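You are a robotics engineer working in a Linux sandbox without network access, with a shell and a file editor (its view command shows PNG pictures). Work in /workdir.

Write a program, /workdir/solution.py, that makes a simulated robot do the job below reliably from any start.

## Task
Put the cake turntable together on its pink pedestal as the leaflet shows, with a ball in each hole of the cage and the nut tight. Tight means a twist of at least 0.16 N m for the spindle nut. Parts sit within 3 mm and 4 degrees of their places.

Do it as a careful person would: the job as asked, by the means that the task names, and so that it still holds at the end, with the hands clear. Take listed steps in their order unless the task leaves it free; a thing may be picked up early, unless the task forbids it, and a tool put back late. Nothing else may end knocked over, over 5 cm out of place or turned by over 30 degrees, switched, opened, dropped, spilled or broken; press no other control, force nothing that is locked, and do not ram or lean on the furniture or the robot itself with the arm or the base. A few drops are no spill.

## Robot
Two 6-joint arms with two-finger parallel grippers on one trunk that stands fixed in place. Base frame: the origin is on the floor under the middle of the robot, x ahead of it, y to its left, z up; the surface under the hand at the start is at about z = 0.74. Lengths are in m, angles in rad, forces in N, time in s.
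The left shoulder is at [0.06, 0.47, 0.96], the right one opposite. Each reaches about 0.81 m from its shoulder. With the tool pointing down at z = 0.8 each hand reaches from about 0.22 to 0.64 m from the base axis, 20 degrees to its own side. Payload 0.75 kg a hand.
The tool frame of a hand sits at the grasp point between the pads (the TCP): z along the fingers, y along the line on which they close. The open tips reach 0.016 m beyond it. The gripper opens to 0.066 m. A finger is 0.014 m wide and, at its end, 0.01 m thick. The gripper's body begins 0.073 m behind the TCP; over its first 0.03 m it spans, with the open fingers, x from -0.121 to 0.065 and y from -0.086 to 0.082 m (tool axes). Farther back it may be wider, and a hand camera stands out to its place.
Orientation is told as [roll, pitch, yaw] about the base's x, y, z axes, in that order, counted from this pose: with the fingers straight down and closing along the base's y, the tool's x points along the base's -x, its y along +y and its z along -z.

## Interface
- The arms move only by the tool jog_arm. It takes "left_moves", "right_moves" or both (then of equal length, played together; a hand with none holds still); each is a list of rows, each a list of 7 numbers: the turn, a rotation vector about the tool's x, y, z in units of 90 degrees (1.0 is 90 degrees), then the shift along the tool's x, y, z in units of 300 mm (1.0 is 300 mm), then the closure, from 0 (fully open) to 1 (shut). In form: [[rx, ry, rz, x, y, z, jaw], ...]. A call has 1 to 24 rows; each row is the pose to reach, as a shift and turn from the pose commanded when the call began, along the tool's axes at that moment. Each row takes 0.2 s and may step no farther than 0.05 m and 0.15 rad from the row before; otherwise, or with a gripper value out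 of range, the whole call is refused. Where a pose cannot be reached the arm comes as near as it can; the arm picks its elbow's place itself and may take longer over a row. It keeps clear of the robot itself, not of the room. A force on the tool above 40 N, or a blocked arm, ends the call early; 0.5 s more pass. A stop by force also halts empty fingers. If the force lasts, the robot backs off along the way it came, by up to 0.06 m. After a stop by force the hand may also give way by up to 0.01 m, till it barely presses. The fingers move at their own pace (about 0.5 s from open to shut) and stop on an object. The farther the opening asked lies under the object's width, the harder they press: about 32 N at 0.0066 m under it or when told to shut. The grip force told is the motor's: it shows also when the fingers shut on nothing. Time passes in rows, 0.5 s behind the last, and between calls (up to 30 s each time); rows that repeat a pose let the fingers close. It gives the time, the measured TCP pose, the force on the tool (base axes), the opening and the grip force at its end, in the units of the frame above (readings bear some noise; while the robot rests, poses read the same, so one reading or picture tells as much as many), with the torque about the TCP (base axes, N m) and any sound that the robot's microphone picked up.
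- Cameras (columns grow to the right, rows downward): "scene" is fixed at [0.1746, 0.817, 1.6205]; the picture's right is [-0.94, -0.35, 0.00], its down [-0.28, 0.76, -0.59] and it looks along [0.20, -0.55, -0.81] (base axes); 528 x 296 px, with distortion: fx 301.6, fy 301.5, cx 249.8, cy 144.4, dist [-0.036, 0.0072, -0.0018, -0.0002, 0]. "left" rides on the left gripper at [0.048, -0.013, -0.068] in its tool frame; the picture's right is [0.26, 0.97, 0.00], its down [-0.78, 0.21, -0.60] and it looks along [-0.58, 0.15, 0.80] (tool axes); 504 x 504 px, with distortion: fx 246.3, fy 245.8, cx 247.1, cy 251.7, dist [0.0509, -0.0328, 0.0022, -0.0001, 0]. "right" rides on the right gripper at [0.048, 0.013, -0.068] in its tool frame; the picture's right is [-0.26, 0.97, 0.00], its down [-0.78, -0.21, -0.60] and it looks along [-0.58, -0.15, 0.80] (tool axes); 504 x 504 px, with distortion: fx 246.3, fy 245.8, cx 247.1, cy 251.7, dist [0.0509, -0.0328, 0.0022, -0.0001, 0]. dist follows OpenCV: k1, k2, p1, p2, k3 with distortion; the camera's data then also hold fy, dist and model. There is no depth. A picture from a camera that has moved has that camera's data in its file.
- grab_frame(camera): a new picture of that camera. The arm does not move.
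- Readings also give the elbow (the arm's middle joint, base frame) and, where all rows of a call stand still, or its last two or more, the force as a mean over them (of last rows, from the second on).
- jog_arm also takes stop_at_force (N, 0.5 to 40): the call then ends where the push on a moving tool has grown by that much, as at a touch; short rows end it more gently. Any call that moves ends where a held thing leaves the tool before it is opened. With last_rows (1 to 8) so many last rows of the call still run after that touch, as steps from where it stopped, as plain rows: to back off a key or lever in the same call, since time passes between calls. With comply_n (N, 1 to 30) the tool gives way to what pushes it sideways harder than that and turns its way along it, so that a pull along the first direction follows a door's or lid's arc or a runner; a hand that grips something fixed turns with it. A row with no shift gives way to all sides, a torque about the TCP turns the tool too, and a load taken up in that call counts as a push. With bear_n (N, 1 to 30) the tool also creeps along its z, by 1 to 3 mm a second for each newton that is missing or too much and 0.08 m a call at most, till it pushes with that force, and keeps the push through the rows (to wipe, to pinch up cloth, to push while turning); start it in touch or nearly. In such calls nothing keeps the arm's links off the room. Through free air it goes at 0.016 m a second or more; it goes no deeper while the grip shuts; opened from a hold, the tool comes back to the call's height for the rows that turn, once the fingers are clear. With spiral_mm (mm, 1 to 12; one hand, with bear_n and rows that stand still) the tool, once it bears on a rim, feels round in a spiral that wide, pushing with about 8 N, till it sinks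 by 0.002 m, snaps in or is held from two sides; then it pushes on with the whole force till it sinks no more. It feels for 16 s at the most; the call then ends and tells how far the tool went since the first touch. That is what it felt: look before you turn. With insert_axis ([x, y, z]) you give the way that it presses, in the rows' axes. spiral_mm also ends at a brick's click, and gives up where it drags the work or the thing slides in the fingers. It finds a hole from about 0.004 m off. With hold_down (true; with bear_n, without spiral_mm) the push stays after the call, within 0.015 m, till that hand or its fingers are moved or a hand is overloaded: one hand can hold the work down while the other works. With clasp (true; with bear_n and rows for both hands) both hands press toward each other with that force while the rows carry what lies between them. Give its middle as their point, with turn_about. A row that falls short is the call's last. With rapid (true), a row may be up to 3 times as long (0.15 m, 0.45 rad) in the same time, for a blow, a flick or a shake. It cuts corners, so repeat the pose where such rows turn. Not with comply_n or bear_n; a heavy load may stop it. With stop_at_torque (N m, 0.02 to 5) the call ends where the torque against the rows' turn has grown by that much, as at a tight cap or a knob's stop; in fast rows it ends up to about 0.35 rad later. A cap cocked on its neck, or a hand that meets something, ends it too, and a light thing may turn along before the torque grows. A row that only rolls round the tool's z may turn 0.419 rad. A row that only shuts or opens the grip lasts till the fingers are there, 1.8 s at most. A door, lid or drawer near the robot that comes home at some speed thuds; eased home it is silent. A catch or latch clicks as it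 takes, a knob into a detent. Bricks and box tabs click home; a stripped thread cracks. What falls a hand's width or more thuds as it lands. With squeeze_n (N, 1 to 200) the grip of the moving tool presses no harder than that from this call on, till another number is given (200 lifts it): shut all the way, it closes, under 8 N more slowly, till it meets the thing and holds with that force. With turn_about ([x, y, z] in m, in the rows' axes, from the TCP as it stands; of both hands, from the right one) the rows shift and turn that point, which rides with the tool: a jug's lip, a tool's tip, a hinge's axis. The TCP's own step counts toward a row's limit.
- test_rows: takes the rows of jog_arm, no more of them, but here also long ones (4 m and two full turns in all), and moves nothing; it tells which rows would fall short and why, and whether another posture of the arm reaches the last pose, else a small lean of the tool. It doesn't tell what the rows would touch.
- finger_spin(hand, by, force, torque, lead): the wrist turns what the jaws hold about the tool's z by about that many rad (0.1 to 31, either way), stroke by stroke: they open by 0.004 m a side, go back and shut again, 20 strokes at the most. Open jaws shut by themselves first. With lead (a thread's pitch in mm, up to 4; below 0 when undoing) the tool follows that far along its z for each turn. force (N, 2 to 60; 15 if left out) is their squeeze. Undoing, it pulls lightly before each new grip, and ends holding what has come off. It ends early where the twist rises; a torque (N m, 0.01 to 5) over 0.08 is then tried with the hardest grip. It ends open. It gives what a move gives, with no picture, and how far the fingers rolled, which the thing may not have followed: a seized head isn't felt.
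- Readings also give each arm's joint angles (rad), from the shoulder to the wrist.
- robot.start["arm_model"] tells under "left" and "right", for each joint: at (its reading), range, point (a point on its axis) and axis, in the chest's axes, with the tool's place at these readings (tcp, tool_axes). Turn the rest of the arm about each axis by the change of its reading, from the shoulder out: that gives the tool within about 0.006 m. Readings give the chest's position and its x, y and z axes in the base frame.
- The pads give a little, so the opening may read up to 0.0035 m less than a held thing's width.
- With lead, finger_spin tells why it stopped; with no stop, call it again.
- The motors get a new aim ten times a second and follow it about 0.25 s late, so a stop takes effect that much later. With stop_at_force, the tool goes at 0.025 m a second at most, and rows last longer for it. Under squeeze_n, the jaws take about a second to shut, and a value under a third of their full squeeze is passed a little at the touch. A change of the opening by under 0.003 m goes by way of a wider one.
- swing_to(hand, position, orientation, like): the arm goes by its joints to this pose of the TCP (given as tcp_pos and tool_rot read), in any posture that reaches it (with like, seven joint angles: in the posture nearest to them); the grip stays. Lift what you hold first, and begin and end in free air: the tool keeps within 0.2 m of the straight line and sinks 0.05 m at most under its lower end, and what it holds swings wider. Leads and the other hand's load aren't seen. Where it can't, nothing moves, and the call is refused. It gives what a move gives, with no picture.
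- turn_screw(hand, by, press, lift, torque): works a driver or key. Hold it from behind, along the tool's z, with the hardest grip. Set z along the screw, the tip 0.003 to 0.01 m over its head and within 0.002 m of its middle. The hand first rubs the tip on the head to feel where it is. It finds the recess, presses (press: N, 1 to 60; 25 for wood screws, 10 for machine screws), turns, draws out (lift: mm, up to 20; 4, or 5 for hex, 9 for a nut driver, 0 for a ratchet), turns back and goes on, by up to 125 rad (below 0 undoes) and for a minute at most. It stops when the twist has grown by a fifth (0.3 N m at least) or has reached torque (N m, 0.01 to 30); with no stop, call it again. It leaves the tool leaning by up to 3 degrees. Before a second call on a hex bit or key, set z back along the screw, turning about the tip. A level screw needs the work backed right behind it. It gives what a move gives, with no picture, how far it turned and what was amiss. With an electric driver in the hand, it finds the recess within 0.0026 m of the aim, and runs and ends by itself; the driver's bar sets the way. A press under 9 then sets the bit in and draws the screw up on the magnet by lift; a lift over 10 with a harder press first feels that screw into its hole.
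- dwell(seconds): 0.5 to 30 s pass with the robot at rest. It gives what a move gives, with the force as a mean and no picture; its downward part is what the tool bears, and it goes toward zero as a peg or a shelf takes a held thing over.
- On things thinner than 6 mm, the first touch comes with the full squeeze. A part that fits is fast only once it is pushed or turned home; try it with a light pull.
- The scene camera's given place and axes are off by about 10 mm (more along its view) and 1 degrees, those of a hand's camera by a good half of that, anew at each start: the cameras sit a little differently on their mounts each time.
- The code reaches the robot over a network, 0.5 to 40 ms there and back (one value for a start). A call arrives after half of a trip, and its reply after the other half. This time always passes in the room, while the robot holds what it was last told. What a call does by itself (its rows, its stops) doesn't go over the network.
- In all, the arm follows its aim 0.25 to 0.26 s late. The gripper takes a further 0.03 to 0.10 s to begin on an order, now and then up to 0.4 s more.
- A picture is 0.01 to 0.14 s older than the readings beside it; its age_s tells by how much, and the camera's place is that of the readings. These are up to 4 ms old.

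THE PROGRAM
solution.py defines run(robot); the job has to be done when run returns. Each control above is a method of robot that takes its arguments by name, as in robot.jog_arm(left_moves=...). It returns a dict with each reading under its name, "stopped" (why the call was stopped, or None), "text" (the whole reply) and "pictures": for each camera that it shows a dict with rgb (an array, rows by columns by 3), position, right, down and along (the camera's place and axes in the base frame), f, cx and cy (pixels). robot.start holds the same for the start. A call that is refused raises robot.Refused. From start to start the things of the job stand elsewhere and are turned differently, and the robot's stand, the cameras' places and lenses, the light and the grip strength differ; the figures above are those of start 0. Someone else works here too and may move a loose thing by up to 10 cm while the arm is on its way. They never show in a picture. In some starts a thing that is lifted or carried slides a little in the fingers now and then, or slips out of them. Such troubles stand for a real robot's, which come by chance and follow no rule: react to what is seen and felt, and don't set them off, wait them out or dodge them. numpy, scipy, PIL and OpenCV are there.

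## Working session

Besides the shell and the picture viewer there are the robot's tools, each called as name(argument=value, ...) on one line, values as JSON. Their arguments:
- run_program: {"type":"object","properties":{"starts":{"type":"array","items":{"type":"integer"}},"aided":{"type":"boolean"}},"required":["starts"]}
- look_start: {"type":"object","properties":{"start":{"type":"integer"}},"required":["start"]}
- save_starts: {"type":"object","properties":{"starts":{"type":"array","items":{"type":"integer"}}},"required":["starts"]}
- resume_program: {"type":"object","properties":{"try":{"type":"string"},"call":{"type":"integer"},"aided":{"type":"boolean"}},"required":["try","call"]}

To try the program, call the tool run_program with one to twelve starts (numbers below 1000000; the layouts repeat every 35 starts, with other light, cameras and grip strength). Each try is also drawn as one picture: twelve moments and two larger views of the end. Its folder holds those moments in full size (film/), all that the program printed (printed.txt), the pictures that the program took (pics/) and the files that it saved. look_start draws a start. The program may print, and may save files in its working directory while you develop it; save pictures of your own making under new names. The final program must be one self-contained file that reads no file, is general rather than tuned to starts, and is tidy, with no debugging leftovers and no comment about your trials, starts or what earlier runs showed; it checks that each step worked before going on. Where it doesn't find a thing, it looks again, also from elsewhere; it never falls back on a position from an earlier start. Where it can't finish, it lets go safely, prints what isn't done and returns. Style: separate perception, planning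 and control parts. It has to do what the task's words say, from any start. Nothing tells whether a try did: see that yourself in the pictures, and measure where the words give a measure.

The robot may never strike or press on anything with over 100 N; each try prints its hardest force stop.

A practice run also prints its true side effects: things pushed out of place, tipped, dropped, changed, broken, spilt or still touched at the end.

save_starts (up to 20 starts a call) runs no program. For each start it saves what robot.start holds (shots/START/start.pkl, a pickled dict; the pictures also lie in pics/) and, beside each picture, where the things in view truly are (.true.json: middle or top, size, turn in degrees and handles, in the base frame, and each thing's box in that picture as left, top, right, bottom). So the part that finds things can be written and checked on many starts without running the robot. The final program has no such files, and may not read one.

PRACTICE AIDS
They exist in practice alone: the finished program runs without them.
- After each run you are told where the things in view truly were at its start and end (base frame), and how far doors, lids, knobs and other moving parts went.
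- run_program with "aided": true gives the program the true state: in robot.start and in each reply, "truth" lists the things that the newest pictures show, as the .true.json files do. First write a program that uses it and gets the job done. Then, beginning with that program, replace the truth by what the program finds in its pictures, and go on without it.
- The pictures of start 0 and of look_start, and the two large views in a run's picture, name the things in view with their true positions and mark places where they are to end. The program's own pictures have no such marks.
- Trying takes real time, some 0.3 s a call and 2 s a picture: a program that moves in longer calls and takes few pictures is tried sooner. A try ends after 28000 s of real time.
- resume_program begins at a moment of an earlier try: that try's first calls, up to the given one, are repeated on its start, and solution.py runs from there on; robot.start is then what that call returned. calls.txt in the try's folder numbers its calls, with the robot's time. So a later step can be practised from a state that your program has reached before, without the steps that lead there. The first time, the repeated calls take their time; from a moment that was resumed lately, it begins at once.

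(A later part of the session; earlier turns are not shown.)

```bash
cd /workdir; cat src/c_planning.py src/d_control.py
```

```text
# ======================================================================================================
# Planning
# ======================================================================================================

@dataclass
class Grip:
    """How a part is taken from above: which point of its axis goes to which point between the fingers."""
    height: float
    between: tuple
    ground: float  # the face under the fingertips
    width: float
    opening: float


GRIPS = {
    BUSH: Grip(0.022, (0.003, 0, FINGER_TIP), 0.0, 0.018, 0.040),
    CAGE: Grip(0.0095, (0.003, 0, FINGER_TIP), CAGE_PLATE, 0.0295, 0.048),
    BALL: Grip(0.0095, (0.0025, 0, 0.0085), 0.0, 0.019, 0.034),
    DISC: Grip(0.008, (0.003, 0, FINGER_TIP), 0.0053, 0.040, 0.058),
    NUT: Grip(0.003, (0.001, 0, FINGER_TIP), 0.0, 0.028, 0.044),
}
LEANS = (0.0, 0.08, 0.16, 0.24, 0.32, 0.4, 0.48, 0.56, 0.64, 0.72)


def finger_points(width):
    return np.array([[x, side * (width / 2 + y), FINGER_TIP - back]
                     for side in (1, -1) for back in (0, 0.01, 0.022, 0.036, 0.052, 0.07)
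                     for x in np.linspace(FINGER_BACK - 0.35 * back, FINGER_FRONT + 0.21 * back, 3)
                     for y in (0.095 * back, max(0.008, 0.003 + 0.42 * back))])


def body_points():
    rail = itertools.product((-0.035, 0, 0.035), np.linspace(-0.086, 0.086, 9), (-0.073, -0.103))
    cameras = itertools.product((-0.121, -0.09, -0.06, 0.05, 0.065), (-0.035, -0.012, 0.012, 0.035), (-0.066, -0.103))
    wrist = [0.045 * way + back * UP for way in compass(8) for back in (-0.14, -0.19, -0.24)]
    return np.array([*rail, *cameras, *wrist])


BODY = body_points()


def surface_points(shape):
    return np.array([radius * way + height * UP for radius, bottom, top in shape.bodies
                     for height in (bottom, top) for way in compass(8 + int(radius * 300))])


def clearance(points, things):
    """The least distance from the points to any of the things."""
    middle = points.mean(0)
    reach = norm(points - middle, axis=1).max() + 0.28
    return min([thing.distance(points).min() for thing in things if norm(thing.spot - middle) < reach], default=1.0)


def floor_at(spot, things):
    """The height of the table or tray under a spot."""
    trays = [thing for thing in things if thing.shape is TRAY]
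    on_tray = any((abs(apply(inv(tray.place), spot)[:2]) < TRAY_HALF).all() for tray in trays)
    return TABLE + TRAY_FLOOR * on_tray


def grasp_pose(shape, spot, rotation):
    """The tool's pose for taking a part that stands at the spot."""
    grip = GRIPS[shape]
    tool = pose(spot + grip.height * UP - rotation @ grip.between, rotation)
    lowest = apply(tool, finger_points(grip.opening))[:, 2].min()
    return shifted(tool, max(0, spot[2] + grip.ground + 0.0015 - lowest) * UP)


def stance_cost(chain, tool, opening, things):
    """How poor a pose is for fine work with a straight way up from it; infinite if it cannot be used."""
    if not (chain.reaches(tool) and chain.reaches(shifted(tool, 0.05 * UP))):
        return np.inf
    joints, body = chain.joints_for(tool), apply(tool, BODY)
    fingers = clearance(apply(tool, finger_points(opening)), things)
    housing = min(clearance(body, things), body[:, 2].min() - TABLE)
    if fingers < -0.004 or housing < 0.002:
        return np.inf
    crowding = max(0, 1 - fingers / 0.008) ** 2 + max(0, 1 - housing / 0.025) ** 2
    return crowding + 0.03 * joints[5] ** 2 + 0.1 * joints[3] ** 2 + 2 * max(0, 0.55 - joints[4])


def best_grasp(chain, shape, spot, things, leans=LEANS):
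    """The cost and pose of the best way to close the fingers round a part at the spot."""
    best = (np.inf, None, None)
    for lean in leans:
        if 2.5 * lean ** 2 + 0.3 * lean > best[0]:
            break
        for turn in np.arange(-10, 11) * np.pi / 12:
            tool = grasp_pose(shape, spot, attitude(chain.heading_to(spot) + turn, lean))
            cost = stance_cost(chain, tool, GRIPS[shape].opening, things) + 2.5 * lean ** 2 + 0.3 * lean
            if cost < best[0]:
                best = (cost, tool, lean)
    return best


def best_placing(chain, held, spot, opening, things):
    """The cost and tool pose for standing a round part upright on a spot; held is its pose in the hand."""
    tools = [pose(spot, rot_z(turn)) @ inv(held) for turn in np.arange(36) * np.pi / 18]
    return min(((stance_cost(chain, tool, opening, things), tool) for tool in tools), key=lambda option: option[0])


def best_transfer(chain, thing, spot, things):
    """The cost and the grasp with which one arm can take a part and stand it on the spot."""
    others = [other for other in things if other is not thing]
    if thing.shape is BALL:
        cost, tool, _ = best_grasp(chain, BALL, thing.spot, others)
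        return cost + best_grasp(chain, BALL, spot, others)[0], tool
    best = (np.inf, None)
    for lean in LEANS:
        if 2.5 * lean ** 2 + 0.3 * lean > best[0]:
            break
        cost, tool, _ = best_grasp(chain, thing.shape, thing.spot, others, [lean])
        if tool is not None:
            cost += best_placing(chain, inv(tool) @ pose(thing.spot), spot, GRIPS[thing.shape].opening, others)[0]
            best = min(best, (cost, tool), key=lambda option: option[0])
    return best


def relay_spots(thing, giver, taker, things):
    """Free, level spots where one arm can set a part down for the other, best first."""
    others = [other for other in things if other is not thing]
    spots = np.stack(np.meshgrid(np.arange(0.25, 0.6, 0.01), np.arange(-0.25, 0.25, 0.01), TABLE), -1).reshape(-1, 3)
    ground = [apply(other.place, [*(TRAY_HALF * corner), 0]) for other in things if other.shape is TRAY
              for corner in itertools.product((1, -1), repeat=2)] + [other.spot for other in things]
    hull = cv2.convexHull(np.float32(ground)[:, :2].copy())
    inside = np.array([cv2.pointPolygonTest(hull, (float(x), float(y)), True) for x, y, _ in spots])
    room = np.min([other.distance(spots + 0.008 * UP, True) for other in others] + [inside], 0) - thing.shape.radius
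    spots[:, 2] = [floor_at(spot, things) for spot in spots]
    strain = [np.maximum(norm((spots - chain.shoulder)[:, :2], axis=1) - 0.55, 0) for chain in (giver, taker)]
    costs = strain[0] + 2 * strain[1] + 2 * np.maximum(0.03 - room, 0) + 0.02 * norm(spots - thing.spot, axis=1)
    costs += (0.1 if thing.shape is BALL else 0.02) * (spots[:, 2] == TABLE)
    return [spots[index] for index in np.argsort(costs) if room[index] > 0.005][:40:8]


def within_reach(chain, tool):
    """The pose itself, or the nearest one toward the shoulder that the arm reaches."""
    inward = unit((chain.shoulder - tool[:3, 3]) * [1, 1, 0])
    options = (shifted(tool, way * inward) for way in np.arange(0, 0.2, 0.005))
    return next((option for option in options if chain.reaches(option)), None)


def route(chain, start, end, points, things):
    """Poses that lead up, across and down to the end, as low as keeps the points clear of everything."""
    best = (-np.inf, [end])
    for inward, rise in itertools.product((0.0, 0.08), (0.0, 0.025, 0.05, 0.08, 0.12)):
        level = max(start[2, 3], end[2, 3]) + rise
        corners = [within_reach(chain, shifted(tool, [-inward, 0, level - tool[2, 3]])) for tool in (start, end)]
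        if any(corner is None for corner in corners):
            continue
        first, last = map(chain.joints_for, corners)
        count = 3 + int(norm(end[:3, 3] - start[:3, 3]) / 0.015 + abs(last - first).max() / 0.12)
        swept = [apply(chain.true_pose(chain.between(first, last, share)), points) for share in np.linspace(0, 1, count)]
        room = min(min(clearance(cloud, things), cloud[:, 2].min() - TABLE) for cloud in swept)
        way = [corner for corner, tool in zip(corners, (start, end)) if norm(corner - tool) > 0.003] + [end]
        if room > 0.016:
            return way
        best = max(best, (room, way), key=lambda option: option[0])
    if best[0] < 0:
        raise Trouble("there is no clear way for the hand")
    return best[1]


def viewpoint(chain, target, turn=0.0, lean=0.0, distance=0.17):
    """A pose in which the tool points at the target from a distance, leaned more if the reach asks it."""
    for more in np.arange(0, 0.7, 0.07):
        rotation = rot_z(chain.heading_to(target)) @ rot_y(-more) @ attitude(turn, lean)
        tool = pose(target - distance * rotation[:, 2], rotation)
        if chain.reaches(tool):
            return tool
    return None


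# ======================================================================================================
# Control
# ======================================================================================================

class Arm:
    """Moves one arm to true poses in spite of its soft, sticking joints."""

    SAG = np.array([0, 0.0125, 0.007, 0.015, 0.007, 0])  # how far each joint hangs under its aim, per lever
    PLAY = np.array([0.002, 0.013, 0.007, 0.003, 0.006, 0.003])  # how far each joint trails by friction
    OPEN = 0.066

    def __init__(self, robot, hand):
        self.robot, self.hand = robot, hand
        model = robot.start["arm_model"][hand]
        self.chain = Kinematics(np.add(robot.start["chest position"], model["point"][1]), model["axis"][0][2])
        self.jaw, self.trim, self.side = 0.0, np.zeros(6), np.zeros(6)
        self.read(robot.start)
        self.goal = self.aim = self.joints
        self.camera = Camera(robot.start["pictures"][hand], self.chain, self.joints)

    def read(self, reply):
        self.reply = reply
        self.joints = np.delete(reply[self.hand + "_joint angles"], 2)
        self.width = reply[self.hand + "_width"]

    @property
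    def tool(self):
        return self.chain.true_pose(self.joints)

    def aim_for(self, joints):
        return joints - self.SAG * self.chain.levers(joints) + self.PLAY * self.side - self.trim

    def anchor(self):
        """Rows count from the motors' aim, so this gives them an aim that is known outright."""
        self.goal, self.side = self.joints, np.zeros(6)
        aim = self.chain.forward(self.aim_for(self.joints + [0, -0.02, 0.02, 0, 0, 0]))
        angles = Rotation.from_matrix(aim[:3, :3] @ DOWN).as_euler("xyz")
        self.read(self.robot.swing_to(hand=self.hand, position=aim[:3, 3].tolist(), orientation=angles.tolist(),
                                      like=list(self.reply[self.hand + "_joint angles"])))
        self.goal, self.aim = self.joints, self.chain.inverse(aim)

    def follow(self, path, **options):
        """Runs through joint angles and returns why the robot stopped on the way, or None."""
        for first in range(0, len(path), 24):
            origin, rows = inv(self.chain.forward(self.aim)), []
            lead = self.aim - self.goal
            for joints in path[first:first + 24]:
                self.side = np.clip(self.side + (joints - self.goal) / 0.001, -1, 1)
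                lead += np.clip(0.6 * (self.aim_for(joints) - joints - lead), -0.012, 0.012)
                self.goal, self.aim = joints, joints + lead
                step = untwist(origin @ self.chain.forward(self.aim))
                rows.append([*map(float, step[3:] / (np.pi / 2)), *map(float, step[:3] / 0.3), self.jaw])
            self.read(self.robot.jog_arm(**{self.hand + "_moves": rows}, **options))
            if self.reply["stopped"]:
                self.goal = self.aim = self.joints
                return self.reply["stopped"]
        return None

    def line(self, first, last, pace):
        """Joint angles of the rows along a straight line; it starts and ends slowly."""
        way = untwist(inv(self.chain.forward(first)) @ self.chain.forward(last))
        turn = max(norm(way[3:]), 0.8 * abs(last - first)[3:].sum())
        count = int(np.ceil(max(norm(way[:3]) / pace, turn / min(0.095, 6 * pace)))) + 2
        steps = np.minimum(1, np.minimum(np.arange(1, count + 1) / 2, np.arange(count, 0, -1) ** 2 / 6))
        return [self.chain.between(first, last, share) for share in np.cumsum(steps) / steps.sum()]

    def move(self, *tools, pace=0.03, **options):
        """Goes through the poses along straight lines, at about this distance a row."""
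        path = [self.goal]
        for tool in tools:
            joints = self.chain.joints_for(tool)
            if joints is None:
                raise Trouble(f"the {self.hand} hand does not reach there")
            path += self.line(path[-1], joints, pace)
        return self.follow(path[1:], **options)

    def learn(self):
        """Makes up from now on for what the joints fall short of; only for use in free air."""
        miss = self.joints - self.goal
        self.trim = self.trim + 0.65 * miss * (abs(miss) > 0.0007)

    def set_opening(self, width, **options):
        self.jaw = float(np.clip(1 - width / self.OPEN, 0, 1))
        return self.follow([self.goal] * 4, **options)

    def roll(self, angle, pace=0.4, **options):
        """Turns the last joint alone to an angle."""
        turn = angle - self.goal[5]
        shares = np.linspace(0, 1, int(abs(turn) / pace) + 2)[1:]
        rows = [[0, 0, float(self.chain.sign * turn * share / (np.pi / 2)), 0, 0, 0, self.jaw] for share in shares]
        self.read(self.robot.jog_arm(**{self.hand + "_moves": rows}, **options))
        self.goal, self.aim = (joints + turn * np.eye(6)[5] for joints in (self.goal, self.aim))
        return self.reply["stopped"]

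    def look(self):
        return Picture(self.camera, self.robot.grab_frame(camera=self.hand)["pictures"][self.hand], self.width)

    def above(self, tool):
        """How far the hand stands above a pose."""
        return self.tool[2, 3] - tool[2, 3]

    def lower(self, tool, heights, free=True):
        """Sinks in stages to these heights above the pose; False as soon as something holds it up.

        The joints keep their direction on the way down, so the hand runs far more truly than it can be
        shifted. In free air each stage makes up for the miss of the one before."""
        for height in heights:
            way = abs(self.above(tool) - height)
            self.move(shifted(tool, height * UP), pace=np.clip(way / 3, 0.002, 0.008))
            if self.above(tool) - height > 0.0055:
                return False
            if free:
                self.learn()
        return True

    def settle(self, tool, heights, tolerance):
        """Sinks to the pose, and again from a little higher while the joints stick too far off it."""
        for attempt in range(6):
            if not self.lower(tool, heights):
                return False
            miss = (self.tool[:3, 3] - tool[:3, 3] - heights[-1] * UP) / tolerance
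            if norm(miss) < 1 + 0.15 * attempt:
                break
            self.move(shifted(tool, (heights[-1] + 0.016) * UP), pace=0.008)
            heights = [heights[-1] + 0.006, heights[-1]]
        return True
```

```bash
cd /workdir; cat src/e_job.py; cat dev/e1.py dev/e3.py dev/e4.py
```

```text
# ======================================================================================================
# The job
# ======================================================================================================

class Job:
    """What is known of the room, and the steps of the leaflet."""

    LEVELS = {PEDESTAL: (TABLE, 0.0003), CAGE: (TABLE + TRAY_FLOOR, 0.002), DISC: (TABLE + TRAY_FLOOR, 0.002),
              PLATTER: (TABLE + 0.017, 0.02)}

    def __init__(self, robot):
        self.robot = robot
        self.left, self.right = self.arms = [Arm(robot, hand) for hand in ("left", "right")]
        self.things, self.pictures, self.load = [], [], None

    def one(self, shape):
        return next((thing for thing in self.things if thing.shape is shape), None)

    def besides(self, *things):
        return [thing for thing in self.things if thing not in things]

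    # ---- moving about

    def travel(self, arm, tool):
        """Takes the hand and its load through free air to a pose, the other hand out of the way."""
        other = self.right if arm is self.left else self.left
        if abs(other.tool[1, 3] - tool[1, 3]) < 0.33 or other.chain.sign * (other.tool[1, 3] - tool[1, 3]) > 0:
            self.go(other, pose([0.32, -other.chain.sign * 0.5, 0.95], attitude(0)))
        self.go(arm, tool)

    def go(self, arm, tool):
        points = [BODY, finger_points(arm.width)]
        if self.load and self.load[0] is arm:
            points.append(apply(self.load[2], surface_points(self.load[1].shape)))
        arm.trim = np.zeros(6)
        stop = arm.move(*route(arm.chain, arm.tool, tool, np.vstack(points), self.things))
        if stop:
            raise Trouble(f"the {arm.hand} arm was stopped: {stop}")

    def view(self, arm, tool):
        if tool is None:
            return []
        self.travel(arm, tool)
        return [arm.look()]

    # ---- finding things

    def survey(self):
        """Looks the table over, calibrates both arms on the large parts, and finds everything else."""
        sightings = []
        for arm in self.arms:
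            arm.anchor()
        for arm, stands in ((self.left, [(0.38, 0.6, 0.2, -0.1), (0.55, 0.52, 0, 0), (0.38, 0.35, -0.2, -0.15),
                                         (0.53, 0.25, -0.3, 0.1), (0.38, 0.1, -0.5, -0.1)]),
                            (self.right, [(0.38, -0.28, 0, -0.15), (0.55, -0.28, 0, 0), (0.5, -0.1, 0.5, 0.2),
                                          (0.36, -0.06, 0.4, -0.1)])):
            pictures = [picture for x, y, heading, lean in stands
                        for picture in self.view(arm, pose([x, y, 0.98], attitude(heading, lean)))]
            arm.camera.balance([picture.raw for picture in pictures])
            calibrate_mount(arm.camera, pictures)
            self.note_sightings(pictures, sightings)
            for shape, turns in ((PEDESTAL, (-1.2, 0, 1.3)), (CAGE, (0,)), (PLATTER, (0.8,))) if arm is self.left else (
                    (CAGE, (1.2, 0, -1.3)), (DISC, (0.5,)), (PEDESTAL, (0,))):
                spots = [(picture.place @ seen)[:3, 3] for picture, other, seen, _ in sightings if other is shape]
                for turn in turns if spots else ():
                    tool = viewpoint(arm.chain, np.median(spots, 0) * [1, 1, 0] + 0.78 * UP, turn, 0.15 * abs(turn))
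                    if tool is not None and tool[2, 3] > 0.91 and tool[0, 3] < 0.58:
                        self.note_sightings(self.view(arm, tool), sightings)
        spots, _ = calibrate_arms([arm.camera for arm in self.arms], sightings, self.LEVELS)
        self.things = [Thing(shape, pose(spot)) for shape, spot in spots.items()]
        for picture in self.pictures:
            picture.forget()
        for shape, count, around in ((LEAFLET, 1, (np.array([0.7, 0.2]), np.array([0.2, 0.4]))), (TRAY, 2, None)):
            for _, spot in search(shape, self.pictures, TABLE, around=around, least=0.45)[:count]:
                found = fit(shape, pose(spot), self.pictures, [0.01, 0.01, 1e-4, 1e-4, 1e-4, 0.05], blockers=self.things)
                self.things.append(Thing(shape, found.place))
        self.find_brass(self.pictures)
        for _, spot in search(BALL, self.pictures, TABLE + 0.002, self.things)[:6]:
            self.things.append(Thing(BALL, self.standing(spot)))

    def note_sightings(self, pictures, sightings):
        self.pictures += pictures
        for picture, (shape, (level, _)) in itertools.product(pictures, self.LEVELS.items()):
            found = sight(shape, picture, level)
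            if found:
                sightings.append((picture, shape, inv(picture.place) @ found.place, found.weight))

    def standing(self, spot):
        return pose([spot[0], spot[1], floor_at(spot, self.things)])

    def find_brass(self, pictures):
        options = []
        for shape in (BUSH, NUT):
            for score, spot in search(shape, pictures, TABLE + 0.002, self.things, least=0.15)[:3]:
                near = [picture for picture in pictures if norm(picture.place[:3, 3] - spot) < 0.45]
                found = fit(shape, self.standing(spot), near, [0.004, 0.004, 0.002] + [1e-4] * 3, (4, 3, 2), self.things)
                options.append((found.share + 0.3 * score, Thing(shape, found.place)))
        pairs = [(first[0] + second[0], [first[1], second[1]]) for first, second in itertools.combinations(options, 2)
                 if first[1].shape is not second[1].shape and norm((first[1].spot - second[1].spot)[:2]) > 0.02]
        self.things += max(pairs, key=lambda pair: pair[0], default=(0, []))[1]

    def refit(self, thing, picture):
        """Measures a standing part anew from close by; False if it is not there."""
        others, guess = self.besides(thing), thing.place
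        if thing.shape is BALL:
            spots = search(BALL, [picture], thing.spot[2], around=(thing.spot, 0.012), least=0.45)
            if not spots:
                return False
            thing.place = spots[0][1]
            return True
        found = fit(thing.shape, guess, [picture], [0.004, 0.004, 0.001, 0.01, 0.01, 1e-4], (8, 5, 3, 2, 2), others)
        if found.share < 0.45 or found.count < 10:
            return False
        thing.place = found.place
        return True

    # ---- taking and leaving parts

    def take(self, arm, thing, tool):
        grip = GRIPS[thing.shape]
        rotation = tool[:3, :3]
        arm.jaw = 1 - grip.opening / arm.OPEN
        clear = thing.shape.height - grip.height + 0.015
        self.travel(arm, shifted(tool, (clear + 0.03) * UP))
        for heights in ([clear], [clear / 3, 0]):
            if not self.refit(thing, arm.look()):
                raise Trouble(f"the {thing.shape.name} is not where it was")
            tool = grasp_pose(thing.shape, thing.spot, rotation)
            if not arm.settle(tool, heights, 0.0022 if heights[-1] == 0 else 0.01):
                raise Trouble(f"the fingers met something beside the {thing.shape.name}")
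        held = inv(arm.tool) @ thing.place
        arm.set_opening(0)
        if abs(arm.width + 0.0015 - grip.width) > 0.004:
            raise Trouble(f"the fingers did not close on the {thing.shape.name}")
        self.things.remove(thing)
        self.load = [arm, thing, shifted(held, [0, -held[1, 3], 0])]
        arm.move(shifted(tool, 0.04 * UP), pace=0.012)

    def measure_load(self, picture):
        arm, thing, held = self.load
        turn = [1e-4] * 3 if thing.shape is BALL else [0.06, 0.06, 1e-4]
        found = fit(thing.shape, picture.tool @ held, [picture], [0.002] * 3 + turn, (8, 5, 3, 2, 2))
        if found.share > 0.45:
            self.load[2] = inv(picture.tool) @ found.place
        return self.load[2]

    def leave(self, place):
        arm, thing, _ = self.load
        arm.set_opening(GRIPS[thing.shape].opening)
        self.load, thing.place = None, place
        self.things.append(thing)
        arm.trim = np.zeros(6)
        arm.move(shifted(arm.tool, 0.045 * UP), pace=0.012)

    def fetch(self, thing, spot):
        """Takes a part with the arm that can best bring it to the spot."""
        plans = [(*best_transfer(arm.chain, thing, spot, self.things), arm) for arm in self.arms]
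        cost, tool, arm = min(plans, key=lambda plan: plan[0])
        if cost > 0.5:
            relay = self.plan_relay(thing, spot)
            if relay and relay[0] < cost:
                self.take(relay[2], thing, relay[1])
                self.set_down(relay[3])
                return self.fetch(thing, spot)
        if not np.isfinite(cost):
            raise Trouble(f"no hand can bring the {thing.shape.name}")
        self.take(arm, thing, tool)
        return arm

    def plan_relay(self, thing, spot):
        taker = min(self.arms, key=lambda arm: norm(arm.chain.shoulder - spot))
        giver = min(self.arms, key=lambda arm: norm(arm.chain.shoulder - thing.spot))
        options = []
        for middle in relay_spots(thing, giver.chain, taker.chain, self.things):
            first, tool = best_transfer(giver.chain, thing, middle, self.things)
            second, _ = best_transfer(taker.chain, Thing(thing.shape, pose(middle)), spot, self.besides(thing))
            options.append((0.3 + 0.3 * first + second, tool, giver, middle))
        return min(options, key=lambda option: option[0], default=None)

    def placing(self, spot, rotation=None):
        """The tool's pose that stands the load on the spot, turned as little as may be from a given one."""
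        arm, thing, held = self.load
        if thing.shape is BALL:
            if rotation is None:
                rotation = best_grasp(arm.chain, BALL, spot, self.things)[1][:3, :3]
            return pose(spot + BALL.sphere * UP - rotation @ apply(held, BALL.sphere * UP), rotation)
        if rotation is None:
            return best_placing(arm.chain, held, spot, GRIPS[thing.shape].opening, self.things)[1]
        turned = rotation @ held[:3, :3]
        return pose(spot, rot_z(np.arctan2(turned[1, 0], turned[0, 0]))) @ inv(held)

    def set_down(self, spot):
        arm = self.load[0]
        tool = self.placing(spot)
        self.travel(arm, shifted(tool, 0.035 * UP))
        self.measure_load(arm.look())
        tool = self.placing(spot, tool[:3, :3])
        arm.lower(tool, [0.012, 0.004])
        arm.lower(tool, [-0.001], free=False)
        self.leave(pose(spot))

    def slide_on(self, rest, entry):
        """Lowers the load over the spindle till it rests at a height above the pedestal's foot."""
        arm, thing, _ = self.load
        pedestal = self.one(PEDESTAL)
        tool = self.placing(pedestal.spot + rest * UP)
        self.travel(arm, shifted(tool, (THREAD_TOP - rest + 0.03) * UP))
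        for heights in ([THREAD_TOP - rest + 0.012], [THREAD_TOP - rest + 0.005, entry - rest + 0.002]):
            picture = arm.look()
            held = self.measure_load(picture)
            if thing.shape.radius < 0.03:
                self.things.append(Thing(thing.shape, picture.tool @ held))
                self.refit(pedestal, picture)
                self.things.pop()
            tool = self.placing(pedestal.spot + rest * UP, tool[:3, :3])
            arm.settle(tool, heights, np.array([0.001, 0.001, 0.003]) if len(heights) > 1 else 0.01)
        arm.look()
        depths = np.arange(entry - rest - 0.005, 0.002, -0.006)
        if not arm.lower(tool, [*depths, -0.001], free=False):
            arm.look()
            raise Trouble(f"the {thing.shape.name} does not go on")
        self.leave(pose(pedestal.spot + rest * UP))

    # ---- the leaflet's steps

    def fit_bush(self):
        self.fetch(self.one(BUSH), self.one(PEDESTAL).spot + RACE * UP)
        self.slide_on(RACE, THREAD_TOP)

    def fit_cage(self):
        self.fetch(self.one(CAGE), self.one(PEDESTAL).spot + RACE * UP)
        self.slide_on(RACE, SHOULDER)

    def steps(self):
        return [self.survey, self.fit_bush, self.fit_cage]
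def pocket_turn(picture, cage, blockers):
    angles = np.arange(360) * np.pi / 180
    points = cage.spot + 0.047 * compass(360) + 0.0025 * UP
    pixels = picture.camera.project(apply(inv(picture.place), points))
    shows = picture.clear(pixels)
    for b in blockers: shows &= ~b.hides(points + 0.003 * UP, picture.place[:3, 3])
    green = sample(picture.layer("green"), pixels)[shows]
    turns = angles[:60]
    holes = abs((angles[shows] - turns[:, None] + np.pi / 6) % (np.pi / 3) - np.pi / 6) < 0.2
    score = -(holes * (green - green.mean())).sum(1) / np.sqrt(holes.sum(1) + 1)
    return turns[score.argmax()]
def _ball(self):
    cage=self.one(CAGE); ped=self.one(PEDESTAL)
    if not hasattr(self,'filled'):
        self.filled=[]; pic=self.view(self.left,viewpoint(self.left.chain,cage.spot,0,0,0.13))[0]
        self.refit(cage,pic); cage.place=pose(cage.spot,rot_z(pocket_turn(pic,cage,[]))); self.turn=pocket_turn(pic,cage,[]); _say('turn',float(self.turn))
    ball=min([t for t in self.things if t.shape is BALL and t not in self.filled],key=lambda t:norm(t.spot-cage.spot))
    spot=apply(pose(ped.spot+RACE*UP,rot_z(self.turn)),POCKETS[len(self.filled)])
    arm=self.fetch(ball,spot+0.004*UP)
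    tool=self.placing(spot+0.004*UP)
    self.travel(arm,shifted(tool,0.04*UP)); pic=arm.look(); self.measure_load(pic)
    _say('turn',float(pocket_turn(pic,cage,self.filled+[Thing(BALL,pic.tool@self.load[2])])))
    tool=self.placing(spot+0.004*UP,tool[:3,:3])
    arm.lower(tool,[0.015,0.005,0]); arm.look(); self.leave(pose(spot)); self.filled.append(ball); arm.look()
def _disc(self):
    self.fetch(self.one(DISC), self.one(PEDESTAL).spot + (RACE+.019) * UP)
    self.slide_on(RACE+.019, SHOULDER); self.left.look()
def _nut(self):
    nut=self.one(NUT); arm=self.left; ped=self.one(PEDESTAL)
    self.take(arm,nut,best_grasp(arm.chain,NUT,nut.spot,self.besides(nut),[0])[1])
    spot=ped.spot+THREAD_TOP*UP; tool=self.placing(spot,attitude(arm.chain.heading_to(spot)))
    self.travel(arm,shifted(tool,0.03*UP)); self.measure_load(arm.look()); tool=self.placing(spot,tool[:3,:3])
    arm.lower(tool,[0.012]); self.measure_load(arm.look()); tool=self.placing(spot,tool[:3,:3]); arm.lower(tool,[0.005,0.002]); arm.look()
    arm.lower(tool,[-0.004],free=False); arm.look()
Job.steps=lambda s:[s.survey,s.fit_bush,s.fit_cage]+[lambda:_ball(s)]*6+[lambda:_disc(s),lambda:_nut(s)]
def pocket_turn(picture, cage, blockers):
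    angles = np.arange(360) * np.pi / 180
    points = cage.spot + 0.047 * compass(360) + 0.0025 * UP
    pixels = picture.camera.project(apply(inv(picture.place), points))
    shows = picture.clear(pixels)
    for b in blockers: shows &= ~b.hides(points + 0.003 * UP, picture.place[:3, 3])
    green = sample(picture.layer("green"), pixels)[shows]
    turns = angles[:60]
    holes = abs((angles[shows] - turns[:, None] + np.pi / 6) % (np.pi / 3) - np.pi / 6) < 0.2
    score = -(holes * (green - green.mean())).sum(1) / np.sqrt(holes.sum(1) + 1)
    return turns[score.argmax()]
def _ball(self):
    cage=self.one(CAGE); ped=self.one(PEDESTAL)
    if not hasattr(self,'filled'):
        self.filled=[]; pic=self.view(self.left,viewpoint(self.left.chain,cage.spot,0,0,0.13))[0]
        self.refit(cage,pic); cage.place=pose(cage.spot,rot_z(pocket_turn(pic,cage,[]))); self.turn=pocket_turn(pic,cage,[]); _say('turn',float(self.turn))
    ball=min([t for t in self.things if t.shape is BALL and t not in self.filled],key=lambda t:norm(t.spot-cage.spot))
    spot=apply(pose(ped.spot+RACE*UP,rot_z(self.turn)),POCKETS[len(self.filled)])
    arm=self.fetch(ball,spot+0.004*UP)
    tool=self.placing(spot+0.004*UP)
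    self.travel(arm,shifted(tool,0.04*UP)); pic=arm.look(); self.measure_load(pic)
    _say('turn',float(pocket_turn(pic,cage,self.filled+[Thing(BALL,pic.tool@self.load[2])])))
    tool=self.placing(spot+0.004*UP,tool[:3,:3])
    arm.lower(tool,[0.015,0.005,0]); arm.look(); self.leave(pose(spot)); self.filled.append(ball); arm.look()
def _disc(self):
    self.fetch(self.one(DISC), self.one(PEDESTAL).spot + (RACE+.019) * UP)
    self.slide_on(RACE+.019, SHOULDER); self.left.look()
def _nut(self):
    nut=self.one(NUT); arm=self.left; ped=self.one(PEDESTAL)
    self.take(arm,nut,best_grasp(arm.chain,NUT,nut.spot,self.besides(nut),[0])[1])
    spot=ped.spot+THREAD_TOP*UP; tool=self.placing(spot,attitude(arm.chain.heading_to(spot)))
    self.travel(arm,shifted(tool,0.03*UP)); self.measure_load(arm.look()); tool=self.placing(spot,tool[:3,:3])
    arm.lower(tool,[0.012]); self.measure_load(arm.look()); tool=self.placing(spot,tool[:3,:3]); arm.lower(tool,[0.005,0.002]); arm.look()
    arm.lower(tool,[-0.004],free=False); arm.look()
Job.steps=lambda s:[s.survey,s.fit_bush,s.fit_cage]+[lambda:_ball(s)]*6+[lambda:_disc(s),lambda:_nut(s)]
def _spin(self):
    arm=self.left; arm.read(self.robot.start); nut=self.load[1]; self.load=None; self.things.append(nut); arm.anchor(); arm.set_opening(.044); _nut(self)
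    def st(tag,r=None): _say(tag,arm.tool[:3,3],'roll %.3f lag %.3f w %.1f'%(arm.joints[5],arm.joints[5]-arm.aim[5],arm.width*1e3),arm.reply['left_ft_torque'],arm.reply['left_wrist_force'],r or '')
    t0=arm.tool; st('start'); turned=0
    for k in range(14):
        a=arm.goal[5]; r=arm.roll(-2.7,stop_at_torque=0.1); st('turned',r); turned+=a-arm.joints[5]
        if r: break
        arm.set_opening(.038); st('open'); arm.roll(2.7)
        g=arm.chain.true_pose(arm.goal); arm.move(shifted(g,-UP*(a+2.7)/2/np.pi*.00125),pace=.004); st('back')
        p=arm.look(); f=fit(NUT,pose(apply(arm.tool,[0,0,.0182])),[p],[.002,.002,.003,.01,.01,1e-4]); arm.set_opening(0); st('shut')
    print(arm.reply['text'][-400:])
    self.robot.dwell(seconds=1); arm.goal=arm.aim=arm.joints
    for k in range(25):
        arm.roll(arm.goal[5]-.05); st('step')
        if abs(arm.reply['left_ft_torque'][2])>.45: break
Job.steps=lambda s:[None]*11+[lambda:_spin(s)]
def rim_pose(spot,bearing,dip,depth,rise=0):
    u=rot_z(bearing)[:,0]; z=u*np.cos(dip)-UP*np.sin(dip); y=UP*np.cos(dip)+u*np.sin(dip)
    return pose(spot+(0.032+rise)*UP-0.11*u+(depth-FINGER_TIP)*z,np.c_[np.cross(y,z),y,z])
def _pl(self):
    arm=self.left; arm.read(self.robot.start); nut=self.load[1]; self.load=None; self.things.append(nut); arm.anchor(); arm.set_opening(.05)
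    pl=self.one(PLATTER); ped=self.one(PEDESTAL)
    p=self.view(arm,viewpoint(arm.chain,pl.spot+.039*UP,0,0,.16))[0]; self.refit(pl,p)
    b=arm.chain.heading_to(pl.spot)-1.1; tool=rim_pose(pl.spot,b,.4,.028); _say(arm.chain.joints_for(tool),clearance(apply(tool,BODY),self.besides(pl)))
    back=shifted(tool,-.05*rot_z(b)[:,0]); high=shifted(back,.12*UP)
    j=arm.chain.joints_for(high); arm.move(shifted(arm.tool,.05*UP)); arm.follow([arm.goal+(j-arm.goal)*s for s in np.linspace(0,1,48)[1:]]); arm.look()
    arm.lower(back,[.04,.01,0]); arm.look(); arm.move(tool,pace=.008); arm.look(); arm.set_opening(0); arm.look()
    for rise,dip in((.02,.3),(.04,.15),(.07,0)):
        arm.move(rim_pose(pl.spot,b,dip,.028,rise),pace=.006); arm.look(); _say((arm.joints-arm.goal),arm.reply['left_wrist_force'])
    arm.learn(); arm.move(rim_pose(pl.spot,b,0,.028,.1),pace=.006); arm.look(); _say((arm.joints-arm.goal))
    self.right.look(); self.robot.grab_frame(camera='scene')
    b2=arm.chain.heading_to(ped.spot)-1.2; t2=rim_pose(ped.spot+.13*UP,b2,0,.028); _say(arm.chain.joints_for(t2))
    arm.move(t2,pace=.02); arm.look(); arm.lower(t2,[-.01,-.02]); arm.look()
    self.go(self.right,pose([.34,-.1,.9],attitude(np.pi/2,.6))); self.right.look()
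Job.steps=lambda s:[None]*11+[lambda:_pl(s)]
```

```bash
cd /workdir; sed -n 165,265p src/b_perception.py; cat dev/harness.py dev/rec.py dev/mk.sh dev/vf.py dev/off3.py
```

```text
            slope = unit(LEAFLET_TOP)
            return np.max([z * slope[0] - x * slope[2], abs(y) - LEAFLET_HALF, z - LEAFLET_TOP[2]], 0)
        if self.shape is TRAY:
            beyond = np.stack([abs(x), abs(y)], -1) - TRAY_HALF + 0.02
            outside = norm(np.maximum(beyond, 0), axis=-1) + np.minimum(beyond.max(-1), 0) - 0.02
            rim = np.maximum(abs(outside + 0.004) - 0.004, z - TRAY_RIM)
            return rim if footprint else np.minimum(rim, np.maximum(outside, z - TRAY_FLOOR + 0.004))
        if footprint:
            return np.hypot(x, y) - (0.026 if self.shape is PLATTER else self.shape.radius)
        gaps = [(np.hypot(x, y) - radius, np.maximum(bottom - z, z - top)) for radius, bottom, top in self.shape.bodies]
        return np.min([np.hypot(*np.maximum(gap, 0)) + np.minimum(np.maximum(*gap), 0) for gap in gaps], 0)


def sample(image, pixels):
    flat = np.asarray(pixels, np.float32).reshape(-1, 2)
    rows = np.concatenate([flat, np.zeros((256 - len(flat) % 256, 2), np.float32)]).reshape(-1, 256, 2)
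    values = cv2.remap(image, rows, None, cv2.INTER_LINEAR, borderMode=cv2.BORDER_REPLICATE)
    return values.reshape(-1, *image.shape[2:])[:len(flat)].reshape(pixels.shape[:-1] + image.shape[2:])


class Camera:
    """A hand's camera: its lens, where it truly sits on the hand, and its colour cast."""

    WOOD = np.array([1.0, 0.775, 0.5])

    def __init__(self, shot, chain, joints):
        self.chain = chain
        self.focus, self.centre = np.array([shot["f"], shot["fy"]]), np.array([shot["cx"], shot["cy"]])
        self.distortion = np.array(shot["dist"], float)
        self.told = inv(chain.forward(joints)) @ self.place_of(shot)
        self.mount = self.by_fingers = self.told
        self.gains = np.ones(3, np.float32)

    @staticmethod
    def place_of(shot):
        axes = np.array([shot["right"], shot["down"], shot["along"]]).T
        return pose(shot["position"], Rotation.from_matrix(axes).as_matrix())

    def project(self, points):
        depth = np.maximum(points[..., 2], 1e-4)
        x, y = points[..., 0] / depth, points[..., 1] / depth
        k1, k2, p1, p2, k3 = self.distortion
        square = np.minimum(x * x + y * y, 2.5)
        radial = 1 + square * (k1 + square * (k2 + square * k3))
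        radial, mixed = radial + 2 * np.clip(p1 * y + p2 * x, -0.1, 0.1), square[..., None] * [p2, p1]
        return (np.stack([x * radial, y * radial], -1) + mixed) * self.focus + self.centre

    def rays(self, pixels):
        matrix = np.array([[self.focus[0], 0, self.centre[0]], [0, self.focus[1], self.centre[1]], [0, 0, 1]])
        flat = cv2.undistortPoints(np.asarray(pixels, float).reshape(-1, 1, 2), matrix, self.distortion)
        return np.c_[flat.reshape(-1, 2), np.ones(len(flat))]

    def balance(self, images):
        """Sets the gains so that the table's wood has the same hue in every light."""
        colours = np.concatenate([image[:220:4, ::4].reshape(-1, 3) for image in images]).astype(float)
        colours = colours[(colours[:, 0] > 50) & (colours[:, 0] < 245)]
        hues = colours / colours[:, :1]
        wood = (hues[:, 2] < 0.72 * hues[:, 1]) & (hues[:, 2] > 0.15) & (hues[:, 1] > 0.5) & (hues[:, 1] < 0.9)
        if wood.sum() > 200:
            self.gains = (self.WOOD / np.median(hues[wood], 0)).astype(np.float32)


class Picture:
    """A picture of a hand's camera, with the arm's posture and what the hand itself covers."""

    def __init__(self, camera, shot, width):
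        self.camera, self.raw, self.width = camera, shot["rgb"], width
        self.joints = camera.chain.inverse(camera.place_of(shot) @ inv(camera.told))
        self.forget()

    def forget(self):
        """Drops what was worked out with an earlier calibration."""
        self.layers = {}

    @property
    def tool(self):
        return self.camera.chain.true_pose(self.joints)

    @property
    def place(self):
        return self.tool @ self.camera.mount

    def layer(self, name):
        """The colours, a colour cue, or the pixels in which the room cannot be seen."""
        if name not in self.layers:
            self.layers[name] = np.float32(self.covered() if name == "covered" else self.tint(name))
        return self.layers[name]

    def tint(self, name):
        if name == "colour":
            return cv2.GaussianBlur(self.raw.astype(np.float32) * self.camera.gains, (0, 0), 0.7)
        colour = self.layer("colour")
        red, green, blue = cv2.split(colour)
        light = (red + green + blue) / 3 + 8
        if name == "pink":
            return np.clip(((red + blue) / 2 - green) / light * 5, 0, 1)
        if name == "green":
            return np.log(np.maximum(green - np.maximum(red, blue), 0) + 0.1 * light + 3) * 0.7
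        if name == "yellow":
            glare = np.clip(np.minimum(np.minimum(red, green / self.camera.gains[1]) - 215, green - blue) / 20, 0, 1)
            return np.maximum(3 * glare, 5 * (np.minimum(green, red * 0.95) - blue) / (green + 6))
import io as _io, sys as _sys
_SH={v.name:v for v in list(globals().values()) if isinstance(v,Shape)}
class _P(_pk.Pickler):
    def persistent_id(s,o):
        if isinstance(o,Shape) and _SH.get(o.name) is o: return 'S'+o.name
        if isinstance(o,Recorder): return 'robot'
        if isinstance(o,type) and globals().get(o.__name__) is o and o.__module__==Job.__module__: return 'C'+o.__name__
def _dump(job,f):
    for p in job.pictures: p.layers={}
    for a in job.arms: a.reply={k:v for k,v in a.reply.items() if k!='pictures'}
    _P(open(f,'wb')).dump(job)
def _load(f,robot):
    class U(_pk.Unpickler):
        def persistent_load(s,i): return robot if i=='robot' else _SH[i[1:]] if i[0]=='S' else globals()[i[1:]]
    return U(open(f,'rb')).load()
_LOG=open('dev.txt','w') if 'runs' in __import__('os').getcwd() or 1 else None
_R=[None]
def _say(*a):
    r=_R[0]; n=r.base+sum(c[0]!='note' for c in r.calls)-1 if r else 0
    print(n,*[np.round(x*1e3,1).tolist() if isinstance(x,np.ndarray) else round(x,3) if isinstance(x,float) else x for x in a],file=_LOG,flush=True)
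_fit0=fit
def fit(shape,guess,pictures,doubt,*a,**k):
    f=_fit0(shape,guess,pictures,doubt,*a,**k)
    if _R[0] and _R[0].on and len(pictures)==1:
        _say('  fit',shape.name,f.place[:3,3],'moved',f.place[:3,3]-guess[:3,3],'tilt',f.place[:2,2],float(f.share),f.count)
        p=pictures[0]; _R[0].note('fit',name=shape.name,rel=inv(p.place)@f.place,guess=inv(p.place)@guess,share=f.share,mount=p.camera.mount,gains=p.camera.gains,errors=p.camera.chain.errors,told=p.camera.told)
    return f
_move0=Arm.move
def _move(s,*t,**k):
    r=_move0(s,*t,**k)
    if _R[0].on: _say(' ',s.hand[0],'move',t[-1][:3,3],'lean %.2f'%np.arccos(min(1,-t[-1][2,2])),'miss',s.tool[:3,3]-t[-1][:3,3],'w %.1f'%(s.width*1e3),r or '')
    return r
Arm.move=_move
_open0=Arm.set_opening
def _open(s,w,**k):
    r=_open0(s,w,**k); _say(' ',s.hand[0],'jaw',w,'w %.1f'%(s.width*1e3),s.reply[s.hand+'_grasp_force'],r or ''); return r
Arm.set_opening=_open
def run(robot):
    robot=_R[0]=Recorder(robot); robot.base=0; robot.on=False; first=0
    try:
        if RESUME:
            job=_load(f'/workdir/runs/{RESUME[0]}/ck{RESUME[1]}.pkl',robot); first=RESUME[1]; robot.base=job.ncall
        else: job=Job(robot)
        for k,step in list(enumerate(job.steps()))[first:LAST]:
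            job.ncall=robot.base+sum(c[0]!='note' for c in robot.calls)-1; robot.on=k>0
            _dump(job,f'ck{k}.pkl'); print('ck',k,job.ncall,end='; '); _say('STEP',k); t0=_tm.process_time(); step(); _say('cpu',_tm.process_time()-t0)
            if k==0:
                for t in job.things: _say(t.shape.name,t.spot)
        job.ncall=robot.base+sum(c[0]!='note' for c in robot.calls)-1; _dump(job,f'ck{k+1}.pkl'); print('end',job.ncall)
    except Exception: print(_tb.format_exc()[-700:])
    robot.save()


# ---------------------------------------------------------------- dev harness
import pickle as _pk, time as _tm, traceback as _tb
class Recorder:
    def __init__(s,robot):
        s._r=robot; s.start=robot.start; s.Refused=robot.Refused; s.calls=[('start',{},s._pack(robot.start))]
    def _pack(s,r):
        r=dict(r)
        if r.get('pictures'): r['pictures']={k:{**v,'rgb':cv2.imencode('.png',v['rgb'],[cv2.IMWRITE_PNG_COMPRESSION,1])[1]} for k,v in r['pictures'].items()}
        return r
    def __getattr__(s,n):
        def f(**kw):
            r=getattr(s._r,n)(**kw); s.calls.append((n,kw,s._pack(r))); return r
        return f
    def note(s,tag,**kw): s.calls.append(('note',tag,kw))
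    def save(s): _pk.dump(s.calls,open('log.pkl','wb'))
#!/bin/bash
# dev/mk.sh [LAST] [RUN CK] [extra file]
cd /workdir; R=None; [ -n "$2" ] && [ "$2" != "-" ] && R="('$2',$3)"
(cat src/*.py dev/rec.py; echo "RESUME=$R; LAST=${1:-99}"; cat dev/harness.py; [ -n "$4" ] && cat $4) > solution.py
cd /tmp && python3 -c "import sys; sys.path.insert(0,'/workdir'); import solution"; date +%T
# vf.py RUN:CALL[:W[:gamma]] ... -> view/a.png : pictures with the fits that followed
from off2 import *
SH={v.name:v for v in list(globals().values()) if isinstance(v,Shape)}
_C={}
def pics(run):
    if run in _C: return _C[run]
    L=load(run); st=unpack(L[0][2]); out={}; n=-1; last=st; cur=None
    base=0
    try: base=int(open(f'/workdir/runs/{run}/dev.txt').readline().split()[0])
    except Exception: pass
    for name,kw,r in L:
        if name=='note':
            if cur is not None and kw=='fit': cur['fits'].append(r)
            continue
        n+=1
        if name=='grab_frame': cur=out[n+base]=dict(hand=kw['camera'],shot=r,last=last,fits=[])
        elif 'time' in r: last=r
    _C[run]=out; return out
def getpic(run,call):
    O=pics(run); e=O[call]; h=e['hand']; s=-1 if h=='left' else 1
    shot=unpack(e['shot'])['pictures'][h]
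    cam=Camera(shot,Kinematics([.06,-.47*s,.96],s),np.delete(e['last'][h+'_joint angles'],2))
    f=e['fits'][0] if e['fits'] else next((x['fits'][0] for x in O.values() if x['fits'] and x['hand']==h),None)
    if f: cam.mount=cam.by_fingers=f['mount']; cam.gains=f['gains']; cam.chain.errors=f['errors']; cam.told=f['told']
    p=Picture(cam,shot,e['last'][h+'_width']); p.fits=[(SH[f['name']],p.place@f['rel'],f) for f in e['fits'] if f['name'] in SH]; p.truth=e['shot'].get('truth'); return p
if __name__=='__main__':
    ims=[]; size=int(__import__('os').environ.get('SZ',450))
    for a in sys.argv[1:]:
        a=a.split(':'); p=getpic(a[0],int(a[1])); w=float(a[2]) if len(a)>2 else 504; g=float(a[3]) if len(a)>3 else .8
        c=(252,252) if w>=500 or not p.fits else px(p,p.fits[0][1][:3,3]+p.fits[0][0].height/2*UP)
        if len(a)>5: c=(float(a[4]),float(a[5]))
        items=[] if g<0 else [(s,pl,(0,255,0)) for s,pl,_ in p.fits]
        im=zoom(p,items,c,w,size,abs(g)); cv2.putText(im,a[0][-8:]+':'+a[1],(4,14),0,.45,(0,255,255)); ims.append(im)
    n=min(len(ims),int(__import__('os').environ.get('NC',3)))
    while len(ims)%n: ims.append(0*ims[0])
    cv2.imwrite('/workdir/view/a.png',np.vstack([np.hstack(ims[i:i+n]) for i in range(0,len(ims),n)]))
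from t8 import *
import pickle as _pk
exec(''.join(open(f).read() for f in sorted(glob.glob('/workdir/src/[de]_*.py'))))
def ck(run,k=1):
    class U(_pk.Unpickler):
        def persistent_load(s,i): return None if i=='robot' else SH[i[1:]] if i[0]=='S' else globals()[i[1:]]
    return U(open(f'/workdir/runs/{run}/ck{k}.pkl','rb')).load()
def frame(job,s,things=None):
    pl={t.shape.name:t.spot for t in things or job.things if t.shape in (PEDESTAL,CAGE,DISC)}
    A=np.array([where(s,n)[0][:2] for n in pl]); B=np.array([v[:2] for v in pl.values()]); a,b=A-A.mean(0),B-B.mean(0)
    th=np.arctan2((a[:,0]*b[:,1]-a[:,1]*b[:,0]).sum(),(a*b).sum()); R=rot_z(th); return pose(np.r_[B.mean(0),0]-R@np.r_[A.mean(0),0],R)
SURV=[(f'014_start{s}',s) for s in (7,27,15,9,13,28)]+[(f'012_start{s}',s) for s in (0,2,5,31)]
```

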